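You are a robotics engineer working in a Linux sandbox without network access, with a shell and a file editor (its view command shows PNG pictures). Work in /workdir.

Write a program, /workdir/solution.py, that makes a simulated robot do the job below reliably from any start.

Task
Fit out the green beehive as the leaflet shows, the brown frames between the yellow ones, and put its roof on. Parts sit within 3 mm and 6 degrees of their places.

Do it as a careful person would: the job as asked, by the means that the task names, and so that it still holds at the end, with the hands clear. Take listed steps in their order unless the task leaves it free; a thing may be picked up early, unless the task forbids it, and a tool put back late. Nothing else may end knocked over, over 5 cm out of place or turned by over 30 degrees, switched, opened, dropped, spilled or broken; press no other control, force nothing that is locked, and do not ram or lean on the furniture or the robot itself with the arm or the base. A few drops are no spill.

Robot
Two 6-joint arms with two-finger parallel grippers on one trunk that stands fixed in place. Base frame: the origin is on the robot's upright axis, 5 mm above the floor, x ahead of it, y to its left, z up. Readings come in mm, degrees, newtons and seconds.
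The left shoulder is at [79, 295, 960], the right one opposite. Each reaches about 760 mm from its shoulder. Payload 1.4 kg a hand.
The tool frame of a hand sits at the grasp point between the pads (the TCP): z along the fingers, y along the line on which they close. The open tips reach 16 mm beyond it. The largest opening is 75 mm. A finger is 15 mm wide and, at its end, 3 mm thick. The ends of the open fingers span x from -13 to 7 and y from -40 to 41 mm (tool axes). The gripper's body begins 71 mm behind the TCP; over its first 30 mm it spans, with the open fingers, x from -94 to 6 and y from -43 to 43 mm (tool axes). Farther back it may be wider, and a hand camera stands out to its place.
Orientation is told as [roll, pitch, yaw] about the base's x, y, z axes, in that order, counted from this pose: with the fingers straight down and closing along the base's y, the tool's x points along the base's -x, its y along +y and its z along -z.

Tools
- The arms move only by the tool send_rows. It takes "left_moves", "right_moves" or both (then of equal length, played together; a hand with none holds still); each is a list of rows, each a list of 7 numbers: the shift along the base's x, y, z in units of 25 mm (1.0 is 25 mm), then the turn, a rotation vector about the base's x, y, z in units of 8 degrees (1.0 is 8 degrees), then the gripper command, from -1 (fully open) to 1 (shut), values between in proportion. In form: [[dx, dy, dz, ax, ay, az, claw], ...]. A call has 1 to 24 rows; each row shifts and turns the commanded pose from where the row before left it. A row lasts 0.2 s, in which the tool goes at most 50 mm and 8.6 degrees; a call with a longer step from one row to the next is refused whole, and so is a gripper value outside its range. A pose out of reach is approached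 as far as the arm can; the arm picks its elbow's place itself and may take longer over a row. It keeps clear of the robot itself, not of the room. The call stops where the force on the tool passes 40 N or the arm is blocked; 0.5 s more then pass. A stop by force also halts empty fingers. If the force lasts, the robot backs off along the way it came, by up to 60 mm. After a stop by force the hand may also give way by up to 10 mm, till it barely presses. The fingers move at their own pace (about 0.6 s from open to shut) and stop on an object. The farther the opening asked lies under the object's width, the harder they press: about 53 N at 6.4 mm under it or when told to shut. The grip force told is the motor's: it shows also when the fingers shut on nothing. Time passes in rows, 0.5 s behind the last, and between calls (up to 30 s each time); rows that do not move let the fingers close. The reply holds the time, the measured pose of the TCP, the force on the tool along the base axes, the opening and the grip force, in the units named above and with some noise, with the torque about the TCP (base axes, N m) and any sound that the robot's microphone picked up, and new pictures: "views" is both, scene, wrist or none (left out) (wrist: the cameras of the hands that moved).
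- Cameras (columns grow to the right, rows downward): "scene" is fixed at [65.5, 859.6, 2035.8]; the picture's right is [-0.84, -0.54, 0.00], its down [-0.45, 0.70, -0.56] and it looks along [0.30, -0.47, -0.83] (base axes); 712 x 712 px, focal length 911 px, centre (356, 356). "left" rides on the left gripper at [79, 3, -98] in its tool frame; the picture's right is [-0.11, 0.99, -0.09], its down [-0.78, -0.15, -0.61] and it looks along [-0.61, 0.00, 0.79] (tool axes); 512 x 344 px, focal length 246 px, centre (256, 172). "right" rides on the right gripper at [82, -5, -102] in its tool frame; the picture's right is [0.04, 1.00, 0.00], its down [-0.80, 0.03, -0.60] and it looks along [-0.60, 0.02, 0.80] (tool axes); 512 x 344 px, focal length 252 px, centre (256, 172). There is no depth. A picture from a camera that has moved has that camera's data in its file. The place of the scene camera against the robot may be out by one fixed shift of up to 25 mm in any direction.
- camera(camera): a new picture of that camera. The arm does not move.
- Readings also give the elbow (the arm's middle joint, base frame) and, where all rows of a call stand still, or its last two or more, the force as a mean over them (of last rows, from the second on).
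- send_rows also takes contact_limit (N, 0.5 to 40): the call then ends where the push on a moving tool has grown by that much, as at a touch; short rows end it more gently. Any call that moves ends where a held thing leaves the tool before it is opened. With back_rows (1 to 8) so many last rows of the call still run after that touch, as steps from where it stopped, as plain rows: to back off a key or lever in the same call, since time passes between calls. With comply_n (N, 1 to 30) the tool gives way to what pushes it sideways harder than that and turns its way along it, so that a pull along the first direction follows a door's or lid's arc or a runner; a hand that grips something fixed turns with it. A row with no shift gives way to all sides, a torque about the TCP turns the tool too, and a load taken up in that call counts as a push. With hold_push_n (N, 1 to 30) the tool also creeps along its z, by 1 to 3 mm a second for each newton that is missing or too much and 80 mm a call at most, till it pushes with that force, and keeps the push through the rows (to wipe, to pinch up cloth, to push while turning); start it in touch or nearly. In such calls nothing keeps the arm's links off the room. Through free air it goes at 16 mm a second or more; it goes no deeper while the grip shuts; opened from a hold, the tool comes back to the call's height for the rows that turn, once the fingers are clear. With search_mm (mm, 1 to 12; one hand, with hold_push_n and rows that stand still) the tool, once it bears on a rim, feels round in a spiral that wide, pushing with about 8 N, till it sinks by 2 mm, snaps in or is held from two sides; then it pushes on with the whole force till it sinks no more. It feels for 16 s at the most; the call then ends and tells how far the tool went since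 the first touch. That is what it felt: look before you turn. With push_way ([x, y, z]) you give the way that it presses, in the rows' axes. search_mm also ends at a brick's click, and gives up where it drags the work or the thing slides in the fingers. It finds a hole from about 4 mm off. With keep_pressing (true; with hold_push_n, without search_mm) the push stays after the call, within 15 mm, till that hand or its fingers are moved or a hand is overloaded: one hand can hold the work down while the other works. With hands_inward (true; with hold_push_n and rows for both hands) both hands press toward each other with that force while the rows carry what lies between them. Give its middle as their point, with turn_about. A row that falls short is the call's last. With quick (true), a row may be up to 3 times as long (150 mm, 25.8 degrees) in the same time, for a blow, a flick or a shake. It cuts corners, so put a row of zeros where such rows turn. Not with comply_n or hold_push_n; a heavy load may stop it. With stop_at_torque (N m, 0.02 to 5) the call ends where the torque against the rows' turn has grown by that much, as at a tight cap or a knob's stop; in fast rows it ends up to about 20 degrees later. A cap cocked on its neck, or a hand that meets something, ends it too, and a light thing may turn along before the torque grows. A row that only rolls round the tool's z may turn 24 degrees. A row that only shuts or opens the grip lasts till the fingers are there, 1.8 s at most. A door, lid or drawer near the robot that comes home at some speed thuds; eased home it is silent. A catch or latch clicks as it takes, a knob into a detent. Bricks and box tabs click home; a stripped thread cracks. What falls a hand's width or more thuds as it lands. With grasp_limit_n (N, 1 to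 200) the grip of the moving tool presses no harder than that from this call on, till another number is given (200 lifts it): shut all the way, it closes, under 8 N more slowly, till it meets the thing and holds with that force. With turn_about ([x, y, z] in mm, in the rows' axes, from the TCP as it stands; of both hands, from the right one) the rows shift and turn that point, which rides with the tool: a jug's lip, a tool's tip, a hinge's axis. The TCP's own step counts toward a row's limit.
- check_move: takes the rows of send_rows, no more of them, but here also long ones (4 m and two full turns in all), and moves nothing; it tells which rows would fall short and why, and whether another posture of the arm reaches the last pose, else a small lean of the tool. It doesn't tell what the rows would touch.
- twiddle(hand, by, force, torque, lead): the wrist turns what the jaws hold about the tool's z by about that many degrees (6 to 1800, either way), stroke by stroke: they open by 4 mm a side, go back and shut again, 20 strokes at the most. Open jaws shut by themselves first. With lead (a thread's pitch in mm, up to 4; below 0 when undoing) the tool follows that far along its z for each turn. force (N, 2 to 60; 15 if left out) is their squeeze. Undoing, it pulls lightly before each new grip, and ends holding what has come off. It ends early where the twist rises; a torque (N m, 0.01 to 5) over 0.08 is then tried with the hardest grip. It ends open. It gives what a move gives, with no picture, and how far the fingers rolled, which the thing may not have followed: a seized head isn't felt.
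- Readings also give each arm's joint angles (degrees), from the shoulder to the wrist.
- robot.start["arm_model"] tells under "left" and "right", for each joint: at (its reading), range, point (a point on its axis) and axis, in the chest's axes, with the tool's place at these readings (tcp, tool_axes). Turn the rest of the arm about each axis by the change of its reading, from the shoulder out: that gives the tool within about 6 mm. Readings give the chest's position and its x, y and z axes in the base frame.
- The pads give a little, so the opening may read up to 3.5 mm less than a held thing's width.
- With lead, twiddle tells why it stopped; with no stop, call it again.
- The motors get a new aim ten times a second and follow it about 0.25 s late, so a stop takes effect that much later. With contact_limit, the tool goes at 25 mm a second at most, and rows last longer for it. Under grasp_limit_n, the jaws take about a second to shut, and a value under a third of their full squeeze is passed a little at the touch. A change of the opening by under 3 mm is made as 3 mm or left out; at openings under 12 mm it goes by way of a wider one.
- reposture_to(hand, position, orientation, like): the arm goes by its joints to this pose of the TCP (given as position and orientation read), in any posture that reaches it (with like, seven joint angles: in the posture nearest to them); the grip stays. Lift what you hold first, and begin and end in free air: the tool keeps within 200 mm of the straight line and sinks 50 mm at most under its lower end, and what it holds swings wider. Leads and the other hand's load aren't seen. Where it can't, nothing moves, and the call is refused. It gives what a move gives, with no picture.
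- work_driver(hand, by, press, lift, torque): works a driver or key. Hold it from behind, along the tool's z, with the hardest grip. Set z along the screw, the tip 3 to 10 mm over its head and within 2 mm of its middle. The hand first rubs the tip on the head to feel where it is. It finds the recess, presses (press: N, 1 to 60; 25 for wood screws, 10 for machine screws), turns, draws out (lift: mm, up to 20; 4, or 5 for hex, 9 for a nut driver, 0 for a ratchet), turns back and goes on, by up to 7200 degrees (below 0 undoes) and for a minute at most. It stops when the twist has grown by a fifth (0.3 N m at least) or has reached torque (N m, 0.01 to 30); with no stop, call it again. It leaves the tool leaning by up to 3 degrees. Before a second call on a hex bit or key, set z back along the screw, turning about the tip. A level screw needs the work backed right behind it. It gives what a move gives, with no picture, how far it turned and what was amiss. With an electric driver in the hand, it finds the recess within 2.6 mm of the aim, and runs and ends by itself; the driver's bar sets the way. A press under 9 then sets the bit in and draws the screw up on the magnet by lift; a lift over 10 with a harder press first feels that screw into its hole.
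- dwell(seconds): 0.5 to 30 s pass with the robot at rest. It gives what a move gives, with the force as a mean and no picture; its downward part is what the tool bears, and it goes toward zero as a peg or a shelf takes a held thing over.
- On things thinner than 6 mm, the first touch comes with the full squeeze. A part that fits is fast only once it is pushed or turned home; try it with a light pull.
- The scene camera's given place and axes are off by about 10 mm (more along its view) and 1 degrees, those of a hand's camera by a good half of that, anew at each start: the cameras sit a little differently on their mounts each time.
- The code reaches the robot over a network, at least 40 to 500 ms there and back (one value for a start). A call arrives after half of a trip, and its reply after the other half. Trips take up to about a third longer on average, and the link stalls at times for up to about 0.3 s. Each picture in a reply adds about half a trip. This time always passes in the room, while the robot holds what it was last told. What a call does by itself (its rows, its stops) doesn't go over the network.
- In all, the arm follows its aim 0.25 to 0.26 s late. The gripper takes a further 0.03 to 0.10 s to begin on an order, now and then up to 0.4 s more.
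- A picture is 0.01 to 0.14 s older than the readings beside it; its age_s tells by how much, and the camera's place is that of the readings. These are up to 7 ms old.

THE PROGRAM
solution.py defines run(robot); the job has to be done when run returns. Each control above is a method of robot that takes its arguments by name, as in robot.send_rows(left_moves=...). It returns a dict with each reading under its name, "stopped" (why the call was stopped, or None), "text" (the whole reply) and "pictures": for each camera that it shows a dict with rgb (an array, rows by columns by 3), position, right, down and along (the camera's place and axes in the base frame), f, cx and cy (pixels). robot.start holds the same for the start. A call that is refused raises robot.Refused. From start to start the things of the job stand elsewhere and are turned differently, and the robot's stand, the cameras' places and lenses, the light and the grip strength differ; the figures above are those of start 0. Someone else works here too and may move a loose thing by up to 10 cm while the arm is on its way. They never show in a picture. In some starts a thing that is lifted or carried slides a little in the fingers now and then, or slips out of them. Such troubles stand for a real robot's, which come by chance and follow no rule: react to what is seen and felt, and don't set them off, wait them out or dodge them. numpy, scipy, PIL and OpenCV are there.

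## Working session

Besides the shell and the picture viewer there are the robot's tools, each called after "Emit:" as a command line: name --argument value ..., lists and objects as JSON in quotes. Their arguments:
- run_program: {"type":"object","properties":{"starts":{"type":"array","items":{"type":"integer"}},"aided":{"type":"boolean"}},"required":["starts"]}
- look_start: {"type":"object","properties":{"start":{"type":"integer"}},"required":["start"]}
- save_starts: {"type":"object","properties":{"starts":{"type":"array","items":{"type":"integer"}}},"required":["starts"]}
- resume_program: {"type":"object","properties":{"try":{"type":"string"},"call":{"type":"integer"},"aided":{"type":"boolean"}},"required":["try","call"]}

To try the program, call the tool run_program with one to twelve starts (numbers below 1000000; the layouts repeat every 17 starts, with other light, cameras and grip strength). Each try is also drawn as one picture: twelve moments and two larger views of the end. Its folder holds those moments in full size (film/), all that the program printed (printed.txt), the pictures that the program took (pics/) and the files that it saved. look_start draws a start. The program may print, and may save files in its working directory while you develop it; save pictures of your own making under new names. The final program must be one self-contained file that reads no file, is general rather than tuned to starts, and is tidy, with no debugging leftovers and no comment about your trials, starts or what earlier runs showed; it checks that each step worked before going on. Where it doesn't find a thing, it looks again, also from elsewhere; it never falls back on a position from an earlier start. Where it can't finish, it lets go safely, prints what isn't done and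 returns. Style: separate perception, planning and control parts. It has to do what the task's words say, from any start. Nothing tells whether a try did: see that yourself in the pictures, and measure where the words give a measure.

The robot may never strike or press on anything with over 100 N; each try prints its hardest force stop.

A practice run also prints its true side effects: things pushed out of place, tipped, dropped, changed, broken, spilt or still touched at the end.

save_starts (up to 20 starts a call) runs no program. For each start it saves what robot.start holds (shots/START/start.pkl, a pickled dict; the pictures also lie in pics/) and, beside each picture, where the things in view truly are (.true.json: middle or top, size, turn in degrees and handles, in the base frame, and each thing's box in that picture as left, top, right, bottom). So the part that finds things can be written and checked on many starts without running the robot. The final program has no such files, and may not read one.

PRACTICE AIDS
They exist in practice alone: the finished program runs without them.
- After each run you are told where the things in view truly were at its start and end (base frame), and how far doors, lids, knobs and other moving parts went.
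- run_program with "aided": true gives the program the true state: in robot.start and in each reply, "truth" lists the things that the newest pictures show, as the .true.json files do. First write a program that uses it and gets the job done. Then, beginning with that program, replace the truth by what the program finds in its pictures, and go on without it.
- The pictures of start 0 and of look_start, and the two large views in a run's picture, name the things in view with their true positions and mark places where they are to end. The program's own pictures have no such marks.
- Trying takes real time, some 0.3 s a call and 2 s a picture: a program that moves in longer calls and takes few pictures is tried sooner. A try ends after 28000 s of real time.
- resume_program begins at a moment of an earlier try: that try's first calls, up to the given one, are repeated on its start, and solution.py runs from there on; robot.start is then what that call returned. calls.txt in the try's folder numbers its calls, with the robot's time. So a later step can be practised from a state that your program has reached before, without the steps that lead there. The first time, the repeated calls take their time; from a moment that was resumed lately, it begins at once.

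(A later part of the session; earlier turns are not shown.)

```bash
cd /workdir && cat build.py && wc -l src/* dev/*.py && cat src/a_geometry.py
```

```text
import sys,glob
s=''.join(open(f).read() for f in sorted(glob.glob('/workdir/src/*.py')))
open('/workdir/dev/sol.py','w').write(s)
if len(sys.argv)>1:
    for f in sys.argv[1:]:
        if f!='final': s+='\n\n'+open('/workdir/dev/'+f+'.py').read()
    open('/workdir/solution.py','w').write(s)
   202 src/a_geometry.py
   209 src/b_shapes.py
   245 src/c_belief.py
   440 src/d_vision.py
   262 src/e_planning.py
    76 dev/ba.py
    44 dev/base0.py
   162 dev/collect1.py
   191 dev/collect2.py
    27 dev/cols.py
    30 dev/e1.py
    29 dev/e2.py
    29 dev/e3.py
    91 dev/explore.py
    73 dev/fing.py
    20 dev/kinid.py
   121 dev/models0.py
    23 dev/mont.py
  1358 dev/sol.py
    47 dev/tworld.py
   144 dev/vis0.py
  3823 total
"""Fit out the model beehive as its leaflet shows, and put the roof on.

The file has five parts:
  models      the geometry of the robot and of the kit,
  perception  one Kalman filter over the arms' errors and all poses, fed by edges in the pictures,
  planning    grasps, hand-overs, viewpoints and paths that touch nothing,
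  control     arm motion that allows for the friction in the joints,
  the job     the leaflet's steps, each checked before the next.

Lengths are in mm and angles in radians unless a name says otherwise. Poses are 4 x 4 matrices and
twists are (shift, rotation vector). The world frame has the base's axes, with z = 0 on the table top.
"""
import itertools
from contextlib import contextmanager
from dataclasses import dataclass, replace
from types import SimpleNamespace

import cv2
import numpy as np
from scipy.linalg import block_diag
from scipy.spatial.transform import Rotation

# ======================================================================================================
# Models: poses
# ======================================================================================================

DEG = np.pi / 180
X, Y, Z = np.eye(3)
BOTH_WAYS = (-1, 1)


def placed(position=(0, 0, 0), rotation=np.eye(3)):
    position, rotation = np.asarray(position, float), np.asarray(rotation, float)
    pose = np.zeros(np.broadcast_shapes(position.shape[:-1], rotation.shape[:-2]) + (4, 4))
    pose[..., :3, :3], pose[..., :3, 3], pose[..., 3, 3] = rotation, position, 1
    return pose


def turned(axis, angle):
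    """A turn about the x, y or z axis (0, 1 or 2)."""
    i, j = (axis + 1) % 3, (axis + 2) % 3
    pose = np.zeros(np.shape(angle) + (4, 4))
    pose[..., axis, axis] = pose[..., 3, 3] = 1
    pose[..., i, i] = pose[..., j, j] = np.cos(angle)
    pose[..., j, i] = np.sin(angle)
    pose[..., i, j] = -pose[..., j, i]
    return pose


def moved(twist):
    twist = np.array(twist, float)
    return placed(twist[..., :3], Rotation.from_rotvec(twist[..., 3:]).as_matrix())


def twist_of(pose):
    return np.concatenate([pose[..., :3, 3], Rotation.from_matrix(pose[..., :3, :3]).as_rotvec()], -1)


def inverse(pose):
    back = pose[..., :3, :3].swapaxes(-1, -2)
    return placed(-(back @ pose[..., :3, 3:])[..., 0], back)


def carry(pose, points):
    return points @ pose[..., :3, :3].swapaxes(-1, -2) + pose[..., None, :3, 3]


def adjoint(pose):
    """Maps a twist in the frame `pose` to the same motion told in the outer frame."""
    (x, y, z), rotation = pose[:3, 3], pose[:3, :3]
    out = np.zeros((6, 6))
    out[:3, :3] = out[3:, 3:] = rotation
    out[:3, 3:] = np.array([[0, -z, y], [z, 0, -x], [-y, x, 0]]) @ rotation
    return out


def length(vectors):
    return np.linalg.norm(vectors, axis=-1)


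def unit(vectors):
    return vectors / (length(vectors)[..., None] + 1e-12)


def grid(*axes):
    return np.array(list(itertools.product(*axes)), float)


def between(first, last, count):
    """Poses on the straight way from `first` to `last`, both included."""
    return first @ moved(np.outer(np.linspace(0, 1, count), twist_of(inverse(first) @ last)))


# ======================================================================================================
# Models: the robot
# ======================================================================================================

SIDES = {'left': 1, 'right': -1}
SHOULDERS = {hand: np.array([60.0, 300 * side, 960]) for hand, side in SIDES.items()}
# For each joint: the offset from the joint before, the axis, and the sense of the turn.
LINKS = [((0, 0, 0), 2, 1), ((20, 0, 0), 1, 1), ((0, 0, 264), 1, 1),
         ((-60, 0, 245), 1, 1), ((0, 0, 74), 0, -1), ((0, 0, 0), 2, -1)]
FLANGE_TO_TOOL = placed((44, 0, 166.3))
JOINT_LOW = np.array([-145, -86, 22, -88, -88, -118]) * DEG
JOINT_HIGH = np.array([145, 116, 173, 88, 88, 118]) * DEG
# The link that bears a mass, the mass's place on it, and its kilograms.
MASSES = [(1, (0, 0, 132), 1.47), (2, (-54, 0, 122), 0.98), (3, (-55, 0, 62), 0.47),
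          (4, (0, 0, 0), 0.40), (5, (0, 0, 75), 0.55)]
FULL_GAP = 75.0
PAD_MIDDLE = np.array([-1.5, 0, 9])
# Sections through a finger in the tool frame: z, x of its back and its front, and its thickness.
FINGER = np.array([[16.3, -5.7, 5.1, 2.3], [9, -12.8, 7.1, 2.3], [0, -20, 6.7, 4.2], [-10, -27.4, 6.7, 5.9],
                   [-20, -35.5, 7.1, 9.1], [-30, -43, 7.2, 13.4], [-40, -53, 7.2, 17.6],
                   [-50, -85, 7.2, 21.6]])


def link_frames(joints):
    """The frames of the six links and of the tool, from the foot of the arm."""
    frame, frames = np.eye(4), []
    for index, (offset, axis, sense) in enumerate(LINKS):
        step = turned(axis, sense * joints[..., index])
        step[..., :3, 3] = offset
        frame = frame @ step
        frames.append(frame)
    return np.stack(frames + [frame @ FLANGE_TO_TOOL], -3)


def joint_twists(frames):
    """One row for each joint: the twist that a turn of it gives, in the frame that `frames` are in."""
    axes = np.stack([sense * frames[..., i, :3, axis] for i, (_, axis, sense) in enumerate(LINKS)], -2)
    return np.concatenate([np.cross(frames[..., :6, :3, 3], axes), axes], -1)


def gravity_torques(frames):
    """The torque in N m that the arm's own weight puts on each joint."""
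    twists = joint_twists(frames)
    torques = np.zeros(twists.shape[:-1])
    for link, place, mass in MASSES:
        point = carry(frames[..., link, :, :], np.array([place]))
        rise = twists[..., 2] + twists[..., 3] * point[..., 1] - twists[..., 4] * point[..., 0]
        torques[..., :link + 1] -= 9.81e-3 * mass * rise[..., :link + 1]
    return torques


def solve_joints(tool):
    """The joint angles for tool poses told from the foot of the arm; NaN where they are too far."""
    wrist = (tool @ inverse(FLANGE_TO_TOOL))[..., :3, 3]
    swing = np.arctan2(wrist[..., 1], wrist[..., 0])
    in_plane = turned(2, -swing) @ tool
    pitch = np.arctan2(in_plane[..., 0, 2], in_plane[..., 2, 2]) % (2 * np.pi)
    out = length(wrist[..., :2]) - 20 - 74 * np.sin(pitch)
    up = wrist[..., 2] - 74 * np.cos(pitch)
    upper, fore = 264, np.hypot(60, 245)
    cosine = (out ** 2 + up ** 2 - upper ** 2 - fore ** 2) / (2 * upper * fore)
    bend = np.arccos(np.where(np.abs(cosine) > 1, np.nan, cosine))
    shoulder = np.arctan2(out, up) - np.arctan2(fore * np.sin(bend), upper + fore * cosine)
    elbow = bend + np.arctan2(60, 245)
    rest = turned(1, -pitch) @ in_plane
    return np.stack([swing, shoulder, elbow, pitch - shoulder - elbow,
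                     np.arctan2(rest[..., 1, 2], rest[..., 2, 2]),
                     np.arctan2(rest[..., 0, 1], rest[..., 0, 0])], -1)


def joint_room(joints):
    """How far the joint nearest to a limit is from it; negative where there is no such posture."""
    return np.nan_to_num(np.minimum(joints - JOINT_LOW, JOINT_HIGH - joints).min(-1), nan=-1.0)


def ball_row(first, last, radius, count):
    return np.c_[np.linspace(first, last, count), np.full(count, radius)]


def gripper_balls(gap, camera):
    """Balls (x, y, z, radius) in the tool frame that fill the gripper and its camera."""
    balls = []
    for z in (14.8, 10, 5, 0, -6, -13, -21, -30, -40, -54):
        back, front, thickness = (np.interp(-z, -FINGER[:, 0], FINGER[:, i]) for i in (1, 2, 3))
        radius = thickness / 2 + 0.3
        for side in BOTH_WAYS:
            y = side * (gap / 2 + radius)
            balls.append(ball_row((back + 0.7 * radius, y, z), (front - 0.8 * radius, y, z), radius, 4))
    balls += [ball_row((-80, y, -72), (-6, y, -72), 18, 4) for y in (-31, 0, 31)]
    balls += [ball_row((-44, 0, -105), (-44, 0, -170), 33, 3), ball_row((0, 0, -115), camera, 9, 5),
              [[*(camera + (4, 0, -6)), 22]]]
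    return np.vstack(balls)


def gripper_blocks(gap):
    """Corner sets in the tool frame whose convex hulls cover the fingers and their carriage."""
    blocks = [grid((-94, 10), np.multiply(BOTH_WAYS, max(48, gap / 2 + 30)), (-49, -90))]
    for side in BOTH_WAYS:
        sections = [grid((back, front), (side * gap / 2, side * (gap / 2 + thickness)), (z,))
                    for z, back, front, thickness in FINGER]
        blocks += [np.vstack(pair) for pair in zip(sections, sections[1:])]
    return blocks


LINK_BALLS = {1: ball_row((0, 0, 0), (0, 0, 264), 46, 7),
              2: ball_row((-60, 0, 40), (-60, 0, 245), 40, 6),
              3: np.array([[0, 0, 35, 36], [-45, 0, 45, 36], [-68, 0, 74, 40]])}
# The bench that bears the arms, in the base frame: lowest and highest corner.
TRUNK = np.array([[-200.0, -460, 805], [160, 460, 895]])
```

```bash
cd /workdir && cat src/b_shapes.py
```

```text
# ======================================================================================================
# Models: the kit
# ======================================================================================================

# Looks of each material as (log brightness, log red/green, log green/blue): the mean on faces that are
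# turned up, the mean on the others, and the spread.
MATERIALS = {
    'table': ((-0.50, 0.14, 0.32), (-0.50, 0.14, 0.32), (0.40, 0.06, 0.08)),
    'black': ((-2.00, 0.03, 0.12), (-2.00, 0.03, 0.12), (0.30, 0.10, 0.12)),
    'robot': ((-1.40, 0.02, 0.03), (-1.40, 0.02, 0.03), (0.45, 0.09, 0.12)),
    'green': ((-1.00, -0.22, 0.48), (-1.05, -0.23, 0.51), (0.50, 0.09, 0.12)),
    'liner': ((-0.70, 0.18, 0.40), (-0.70, 0.18, 0.40), (0.45, 0.09, 0.13)),
    'metal': ((-0.75, -0.02, 0.13), (-0.86, 0.10, 0.30), (0.38, 0.09, 0.12)),
    'lid': ((-0.62, 0.08, 0.15), (-0.78, 0.12, 0.28), (0.30, 0.07, 0.11)),
    'blue': ((-0.75, -0.38, -0.35), (-1.24, -0.34, -0.34), (0.55, 0.20, 0.18)),
    'cork': ((-0.85, 0.34, 0.48), (-1.50, 0.43, 0.55), (0.30, 0.07, 0.11)),
    'handle': ((-0.65, 0.31, 0.45), (-1.15, 0.40, 0.50), (0.28, 0.08, 0.11)),
    'board': ((-0.83, 0.31, 0.24), (-1.65, 0.39, 0.30), (0.30, 0.09, 0.10)),
    'pale': ((-0.15, 0.07, 0.19), (-0.80, 0.20, 0.37), (0.33, 0.07, 0.10)),
    'wood': ((-1.21, 0.33, 0.43), (-1.42, 0.40, 0.47), (0.42, 0.08, 0.13)),
    'white': ((-0.08, 0.01, 0.03), (-0.65, 0.08, 0.15), (0.28, 0.06, 0.10)),
    'yellow': ((-0.45, 0.11, 0.97), (-1.00, 0.23, 1.04), (0.38, 0.10, 0.26)),
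    'brown': ((-0.90, 0.47, 0.33), (-1.50, 0.54, 0.37), (0.35, 0.11, 0.12)),
    'any bar': ((-0.66, 0.29, 0.62), (-1.30, 0.39, 0.70), (0.40, 0.22, 0.36)),
    'comb': ((-0.70, 0.24, 0.48), (-1.20, 0.27, 0.44), (0.58, 0.12, 0.16)),
    'grating': ((-0.50, 0.06, 0.12), (-1.10, 0.15, 0.25), (0.50, 0.10, 0.17)),
    'vent': ((-0.45, 0.04, 0.08), (-1.00, 0.15, 0.26), (0.38, 0.07, 0.11)),
    'orange': ((-0.65, 0.44, 0.82), (-1.20, 0.70, 0.86), (0.28, 0.12, 0.25)),
    'red': ((-0.99, 1.02, 0.13), (-1.55, 1.13, 0.26), (0.32, 0.26, 0.14)),
}
MATERIAL_INDEX = {name: index for index, name in enumerate(MATERIALS)}
BOX, POST, HOLE = range(3)


def box(xs, ys, zs, material):
    low, high = np.sort([xs, ys, zs]).T
    return BOX, low, high, MATERIAL_INDEX[material]


def slab(width, depth, zs, material):
    return box((-width / 2, width / 2), (-depth / 2, depth / 2), zs, material)


def post(diameter, zs, material, at=(0, 0), kind=POST):
    """An upright cylinder; as a HOLE it is bored through the first solid of its shape."""
    half = np.array(BOTH_WAYS) * diameter / 2
    return (kind,) + box(at[0] + half, at[1] + half, zs, material)[1:]


class Shape:
    """A union of boxes and upright cylinders, with sample points along their edges."""

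    SPACING = 2.0

    def __init__(self, solids):
        self.kind, self.low, self.high, self.material = (np.array(column) for column in zip(*solids))
        self.bounds = np.array([self.low.min(0), self.high.max(0)])
        self.middle = self.bounds.mean(0)
        self.radius = length(self.bounds[1] - self.middle)
        lines = [line for solid in zip(self.kind, self.low, self.high) for line in self._lines(*solid)]
        self.edge_points, self.edge_ways = (np.vstack(column) for column in zip(*lines))
        hull = np.vstack([points[np.unique(np.r_[0:len(points):8, -1])] for points, _ in lines])
        self.skin = hull[np.unique(np.round(hull / 4), axis=0, return_index=True)[1]]

    def _straight(self, first, last):
        count = max(1, int(length(last - first) / self.SPACING))
        shares = (np.arange(count)[:, None] + 0.9) / (count + 0.8)
        return first + shares * (last - first), np.tile(unit(last - first), (count, 1))

    def _lines(self, kind, low, high):
        if kind == BOX:
            corners = grid(*zip(low, high))
            return [self._straight(a, b) for a, b in itertools.combinations(corners, 2) if (a != b).sum() == 1]
        radius = (high[0] - low[0]) / 2
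        angles = np.linspace(0, 2 * np.pi, int(2 * np.pi * radius / self.SPACING), endpoint=False)
        spokes = np.c_[np.cos(angles), np.sin(angles), 0 * angles]
        return [(np.r_[low[:2] + radius, z] + radius * spokes, np.cross(Z, spokes)) for z in (low[2], high[2])]

    def edges(self, eye):
        """Points and directions of the edges, with the outlines of the cylinders as seen from `eye`."""
        lines = [(self.edge_points, self.edge_ways)]
        for low, high in zip(self.low[self.kind == POST], self.high[self.kind == POST]):
            radius = (high[0] - low[0]) / 2
            away = eye[:2] - low[:2] - radius
            for side in BOTH_WAYS:
                angle = np.arctan2(away[1], away[0]) + side * np.arccos(radius / max(length(away), radius))
                foot = low[:2] + radius * (1 + np.array([np.cos(angle), np.sin(angle)]))
                lines.append(self._straight(np.r_[foot, low[2]], np.r_[foot, high[2]]))
        return [np.vstack(column) for column in zip(*lines)]

    def cast(self, eye, rays):
        """For each ray: how far it goes, and the material and the outward normal where it ends."""
        rays = np.where(np.abs(rays) < 1e-9, 1e-9, rays)
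        first, second = ((bound - eye).T[:, None] / rays.T[..., None]
                         for bound in (self.low + 0.02, self.high - 0.02))
        near, far = np.minimum(first, second), np.maximum(first, second)
        for i in np.flatnonzero(self.kind != BOX):
            away = eye[:2] - (self.low[i, :2] + self.high[i, :2]) / 2
            radius = (self.high[i, 0] - self.low[i, 0]) / 2 + (0.05 if self.kind[i] == HOLE else -0.05)
            a, b = (rays[:, :2] ** 2).sum(1), rays[:, :2] @ away
            square = b * b - a * (away @ away - radius ** 2)
            root = np.where(square > 0, np.sqrt(np.abs(square)), -1e3)
            near[:2, :, i], far[:2, :, i] = (-b - root) / a, (-b + root) / a
        entry = near.max(0)
        for i in np.flatnonzero(self.kind == HOLE):
            inside = (entry[:, 0] >= near[0, :, i]) & (entry[:, 0] <= far[0, :, i])
            entry[inside, 0] = near[0, inside, 0] = far[0, inside, i]
            entry[:, i] = np.inf
        entry[(entry > far.min(0)) | (entry < 0)] = np.inf
        each, solid = np.arange(len(rays)), entry.argmin(1)
        normals = -np.sign(rays) * np.eye(3)[near[:, each, solid].argmax(0)]
        return entry[each, solid], self.material[solid], normals

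    def distance(self, points):
        """The signed distance of points from the shape, its holes taken as filled."""
        solid = self.kind != HOLE
        half = (self.high - self.low)[solid] / 2
        offsets = np.abs(points[:, None] - self.low[solid] - half)
        posts = self.kind[solid] == POST
        offsets[:, posts, 0], offsets[:, posts, 1] = length(offsets[:, posts, :2]), 0
        return outside(offsets - half).min(1)


def outside(excess):
    """The signed distance from a box, given by how much a point exceeds its half sizes."""
    return length(np.maximum(excess, 0)) + np.minimum(excess.max(-1), 0)


# The hive's frame has its origin under the middle of the box, the feeder's end at +x, the front at -y.
FRONT, RIM, LEDGE = -70.0, 142.5, 119.0
ENTRANCE_X, VENT_X = -50.4, 55.4
FEED_HOLE, CELL_HOLE = (79.4, 30.1), (-56.2, 0)


def hive_solids():
    solids = [slab(245.6, 140, (0, 13.5), 'green')]
    spacers = [(-105, -100), (-79.8, -66.1), (-45.8, -32.1), (-11.7, 2.2), (22.2, 33.1), (47.5, 69.2),
               (89.5, 105.5)]
    for side in BOTH_WAYS:
        def pair(a, b, middle=0.0):
            return middle + side * a, middle + side * b
        solids += [box((-122.8, 122.8), pair(63.3, 70), (0, RIM), 'green'),
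                   box(pair(116.1, 122.8), (-70, 70), (0, RIM), 'green'),
                   box((-116.1, 116.1), pair(54.1, 63.3), (13.5, LEDGE), 'liner'),
                   box(pair(106.9, 116.1), (-63.3, 63.3), (13.5, 135), 'liner'),
                   box(pair(29.3, 42.3, ENTRANCE_X), (FRONT, FRONT - 32.3), (1.1, 7.2), 'metal'),
                   box(pair(36, 42.3, ENTRANCE_X), (FRONT, FRONT - 32.3), (7.2, 13.9), 'metal'),
                   box(pair(29.3, 42.3, ENTRANCE_X), (FRONT, FRONT - 28.1), (13.9, 17), 'metal')]
        solids += [box(xs, pair(54.1, 63.3), (LEDGE, 125.7), 'metal') for xs in spacers]
        for x in (ENTRANCE_X, VENT_X):
            solids += [box(pair(20.9, 25.2, x), (FRONT, FRONT - 5.5), (21, 59), 'metal'),
                       box(pair(16, 25.2, x), (FRONT - 5.5, FRONT - 8.3), (21, 55.3), 'metal')]
    for x in (ENTRANCE_X, VENT_X):
        solids += [box((x - 25.2, x + 25.2), (FRONT, FRONT - 8.3), (18, 21), 'metal'),
                   box((x - 13, x + 13), (FRONT, FRONT - 0.2), (23, 41), 'black')]
    return solids


def rack_solids():
    solids = [slab(194, 128, (0, 4.4), 'wood')]
    for ys in ((-64, -55.4), (55.4, 64)):
        solids.append(box((-97, 97), ys, (92, 112), 'wood'))
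        for side in BOTH_WAYS:
            solids.append(box((88 * side, 97 * side), ys, (4.4, 92), 'wood'))
            solids += [box((a * side, b * side), ys, (112, 116.7), 'wood') for a, b in ((8, 27.5), (48.5, 65.5),
                                                                                       (87, 97))]
    return solids


def feeder_solids():
    solids = [slab(46.4, 100.6, (0, 3), 'blue')]
    for side in BOTH_WAYS:
        solids += [box((21.2 * side, 23.2 * side), (-50.3, 50.3), (0, 83.7), 'blue'),
                   box((-23.2, 23.2), (48.3 * side, 50.3 * side), (0, 83.7), 'blue'),
                   box((-8.8, 8.8), (50.3 * side, 61.9 * side), (70, 83.7), 'blue')]
    return solids


def frame_solids(material):
    return [slab(18, 124, (92.2, 106), material), slab(17.9, 97.7, (0, 92.2), 'comb')]


def slide_solids(material):
    return [slab(40, 4.1, (0, 60), material), box((-6.7, 6.7), (-21.8, -2.05), (44.4, 59.5), material)]


SHAPES = {name: Shape(solids) for name, solids in {
    'hive': hive_solids(),
    'rack': rack_solids(),
    'holder': [slab(120, 50, (0, 6), 'wood'), box((-58, 58), (-3.5, 1.5), (6, 28), 'wood'),
               box((-58, 58), (7.5, 12.5), (6, 28), 'wood')],
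    'landing board': [slab(70.3, 52, (0, 5.1), 'white'), box((-14.6, 14.6), (-26, -16.4), (5.1, 21.3), 'white')],
    'entrance slide': slide_solids('yellow'),
    'vent slide': slide_solids('vent'),
    'feeder': feeder_solids(),
    'float': [slab(38.2, 91.6, (0, 6.6), 'cork'), post(11.8, (6.6, 75), 'handle')],
    'excluder': [slab(12.3, 124, (103.5, 117), 'white'), slab(3.6, 105.4, (0, 103.5), 'grating')],
    'any frame': frame_solids('any bar'),
    'brood frame': frame_solids('brown'),
    'honey frame': frame_solids('yellow'),
    'crown board': [slab(230, 124.4, (0, 7), 'board'), slab(43.5, 15.3, (7, 25), 'pale'),
                    post(31.6, (0, 7), 'board', FEED_HOLE, HOLE), post(22.6, (0, 7), 'board', CELL_HOLE, HOLE)],
    'feed bung': [post(39.3, (8, 23.8), 'red'), post(30, (0, 8), 'red')],
    'cell plug': [post(30.5, (8, 23.6), 'orange'), post(21, (0, 8), 'orange')],
    'roof': [slab(262, 157, (34, 39.7), 'lid'), slab(262.5, 157.2, (0, 34), 'green'),
             slab(98.7, 16, (39.7, 60.8), 'handle')],
}.items()}
```

```bash
cd /workdir && cat src/c_belief.py
```

```text
# ======================================================================================================
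# Perception: what is believed about the arms, the cameras and the things
# ======================================================================================================

USUAL_TABLE_HEIGHT = 740.0


class Belief:
    """The mean and covariance of all unknowns. Each owner of some of them holds a slot."""

    def __init__(self):
        self.mean, self.cov = np.zeros(0), np.zeros((0, 0))

    def add(self, spread, mean=0.0):
        first = len(self.mean)
        self.mean = np.r_[self.mean, np.broadcast_to(mean, len(spread))]
        self.cov = block_diag(self.cov, np.diag(np.square(spread)))
        return slice(first, len(self.mean))

    def fade(self, slot, kept, fresh):
        """Keeps the share `kept` of a slot's value and adds the covariance `fresh`."""
        self.mean[slot] *= kept
        self.cov[slot] *= kept
        self.cov[:, slot] *= kept
        self.cov[slot, slot] += fresh

    def columns(self, slot, block):
        out = np.zeros((len(block), len(self.mean)))
        out[:, slot] = block
        return out


class Frame:
    """An uncertain pose, fixed to its parent or, with none, to the table."""

    def __init__(self, belief):
        self.belief, self.slot = belief, belief.add(np.zeros(6))
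        self.parent, self.anchor = None, None

    @property
    def known(self):
        return self.anchor is not None and (self.parent is None or self.parent.known)

    @property
    def local_pose(self):
        return self.anchor @ moved(self.belief.mean[self.slot])

    @property
    def pose(self):
        return self.parent.pose @ self.local_pose if self.parent else self.local_pose

    def jacobian(self):
        """How the frame moves in the world, as a twist, with each unknown."""
        own = self.belief.columns(self.slot, adjoint(self.pose))
        return own + self.parent.jacobian() if self.parent else own

    def put(self, pose, spread, parent=None, about=None):
        self.parent, self.anchor = parent, inverse(parent.pose) @ pose if parent else pose
        self.belief.fade(self.slot, 0, 0)
        self.loosen(spread, about)

    def loosen(self, spread, about=None):
        """Adds doubt, in mm and degrees, along the axes of `about`; else along the world's axes."""
        about = placed(self.pose[:3, 3]) if about is None else about
        root = adjoint(inverse(self.pose) @ about) * np.multiply(spread, [1, 1, 1, DEG, DEG, DEG])
        self.belief.fade(self.slot, 1, root @ root.T)


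class Thing(Frame):
    def __init__(self, belief, name, scale_slot):
        super().__init__(belief)
        self.name, self.scale_slot = name, scale_slot
        self.misses = 0

    @property
    def shape(self):
        return SHAPES[self.name]

    @property
    def scale(self):
        return self.belief.mean[self.scale_slot][0]

    @property
    def middle_pose(self):
        return self.pose @ placed(self.shape.middle * self.scale)

    @property
    def middle(self):
        return self.middle_pose[:3, 3]


@dataclass
class Posture:
    joints: np.ndarray
    gap: float
    play: float = 0.0  # where in its free play the first joint lies, from -1 to 1


class ArmModel:
    """Where an arm truly is, given its readings. As a frame it stands for the tool."""

    WOBBLE = np.r_[[0.9] * 3, [0.2 * DEG] * 3]
    PLAY = 0.17 * DEG
    known = True

    def __init__(self, belief, hand, base):
        self.belief, self.hand = belief, hand
        self.foot = Frame(belief)
        self.foot.put(base.pose @ placed(SHOULDERS[hand]) @ turned(1, -DEG), (6, 3, 2.5, 0.2, 0.5, 0.1), base)
        self.zeros = belief.add(np.array([0.6, 0.6, 0.5, 2, 2, 2.5]) * DEG)
        self.give = belief.add(np.array([0, 0.03, 0.03, 0.25, 0.3, 0]) * DEG,
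                               np.array([0, 0.045, 0.025, 0.45, 0.6, 0]) * DEG)
        self.play = belief.add([0.08 * DEG], self.PLAY)
        self.tool_error = belief.add([1.5] * 3 + [0.4 * DEG] * 3)
        self.wobble = belief.add(self.WOBBLE)
        self.posture = None
        self.camera_mount = None

    def take_posture(self, posture):
        """The error that the model leaves is alike in postures that are near each other."""
        if self.posture is not None:
            way = length(posture.joints - self.posture.joints)
            kept = np.exp(-way ** 2 - 0.06 * min(1, way / (0.5 * DEG)))
            self.belief.fade(self.wobble, kept, np.diag((1 - kept ** 2) * self.WOBBLE ** 2))
        self.posture = posture

    def _bend(self, joints):
        mean, torques = self.belief.mean, gravity_torques(link_frames(joints))
        bend = mean[self.zeros] + mean[self.give] * torques
        bend[..., 0] += mean[self.play][0] * self.posture.play
        bend[..., 3:5] += 0.1 * DEG * np.tanh(torques[..., 3:5] / 0.03)
        return bend

    def _tool_offset(self):
        return moved(self.belief.mean[self.tool_error] + self.belief.mean[self.wobble])

    def frames(self, joints):
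        frames = self.foot.pose @ link_frames(joints + self._bend(joints))
        frames[..., 6, :, :] = frames[..., 6, :, :] @ self._tool_offset()
        return frames

    def joints_for(self, tool):
        """The readings at which the tool truly has these poses."""
        true = solve_joints(inverse(self.foot.pose) @ tool @ inverse(self._tool_offset()))
        return true - self._bend(true - self._bend(true))

    @property
    def pose(self):
        return self.frames(self.posture.joints)[6]

    def jacobian(self):
        frames = self.frames(self.posture.joints)
        twists, out = joint_twists(frames).T, self.foot.jacobian()
        out[:, self.zeros] = twists
        out[:, self.give] = twists * gravity_torques(frames)
        out[:, self.play] = twists[:, :1] * self.posture.play
        out[:, self.tool_error] = out[:, self.wobble] = adjoint(frames[6])
        return out

    def balls(self, joints, gap):
        """Middles and radii of balls that fill the arm; those of the links come first."""
        frames = self.frames(joints)
        groups = {**LINK_BALLS, 6: gripper_balls(gap, self.camera_mount[:3, 3])}
        middles = [carry(frames[..., link, :, :], balls[:, :3]) for link, balls in groups.items()]
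        return np.concatenate(middles, -2), np.concatenate([balls[:, 3] for balls in groups.values()])


class World:
    """The robot and the things on the table."""

    def __init__(self):
        self.belief = belief = Belief()
        self.base = Frame(belief)
        self.base.put(placed(-USUAL_TABLE_HEIGHT * Z), (0, 0, 12, 0, 0, 0))
        self.arms = {hand: ArmModel(belief, hand, self.base) for hand in SIDES}
        self.scene_camera = Frame(belief)
        kit_scale, holder_scale = belief.add([0.05], 1), belief.add([0.05], 1)
        names = [name for name in SHAPES if 'frame' not in name] + ['any frame'] * 4
        self.things = [Thing(belief, name, holder_scale if name == 'holder' else kit_scale) for name in names]

    def __getitem__(self, name):
        return self.named(name)[0]

    def named(self, name):
        return [thing for thing in self.things if thing.name == name]

    def known(self):
        return [thing for thing in self.things if thing.known]

    def family(self, parent):
        """A thing with all that rests in or on it."""
        return [parent] + [thing for child in self.known() if child.parent is parent
                           for thing in self.family(child)]

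    def held_by(self, arm):
        return next((thing for thing in self.known() if thing.parent is arm), None)

    def other(self, arm):
        return next(other for other in self.arms.values() if other is not arm)

    def save(self):
        return self.belief.mean.copy(), self.belief.cov.copy(), [(t.parent, t.anchor) for t in self.things]

    def restore(self, saved):
        self.belief.mean, self.belief.cov = saved[0].copy(), saved[1].copy()
        for thing, (parent, anchor) in zip(self.things, saved[2]):
            thing.parent, thing.anchor = parent, anchor

    @contextmanager
    def at(self, postures):
        """Thinks of the arms as in these postures for a while."""
        now = {hand: arm.posture for hand, arm in self.arms.items()}
        for hand, arm in self.arms.items():
            arm.take_posture(postures[hand])
        try:
            yield
        finally:
            for hand, arm in self.arms.items():
                arm.take_posture(now[hand])


def read_tool(reply, hand):
    """The tool pose as the motors tell it, from the foot of the arm."""
    rotation = Rotation.from_euler('xyz', reply[hand + '_orientation'], degrees=True).as_matrix()
    return placed(reply[hand + '_position'] - SHOULDERS[hand], rotation @ np.diag([-1, 1, -1]))


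def read_joints(reply, hand):
    """The joint angles, made finer than their rounded readings with the help of the tool's."""
    side, angles = SIDES[hand], reply[hand + '_joint angles']
    joints = DEG * np.array([-side * angles[0], angles[1], angles[3], angles[4],
                             side * (angles[5] - 90), side * angles[6]])
    frames = link_frames(joints)
    weights = np.array([10, 10, 10, 1e3, 1e3, 1e3])
    slopes = joint_twists(inverse(frames[6]) @ frames) * weights
    miss = twist_of(inverse(frames[6]) @ read_tool(reply, hand)) * weights
    return joints + np.linalg.solve(slopes @ slopes.T + 2e6 * np.eye(6), slopes @ miss)


def read_camera(shot):
    """The pose that a picture's data give its camera in the base frame."""
    axes = np.transpose([shot['right'], shot['down'], shot['along']])
    return placed(shot['position'], Rotation.from_matrix(axes).as_matrix())
```

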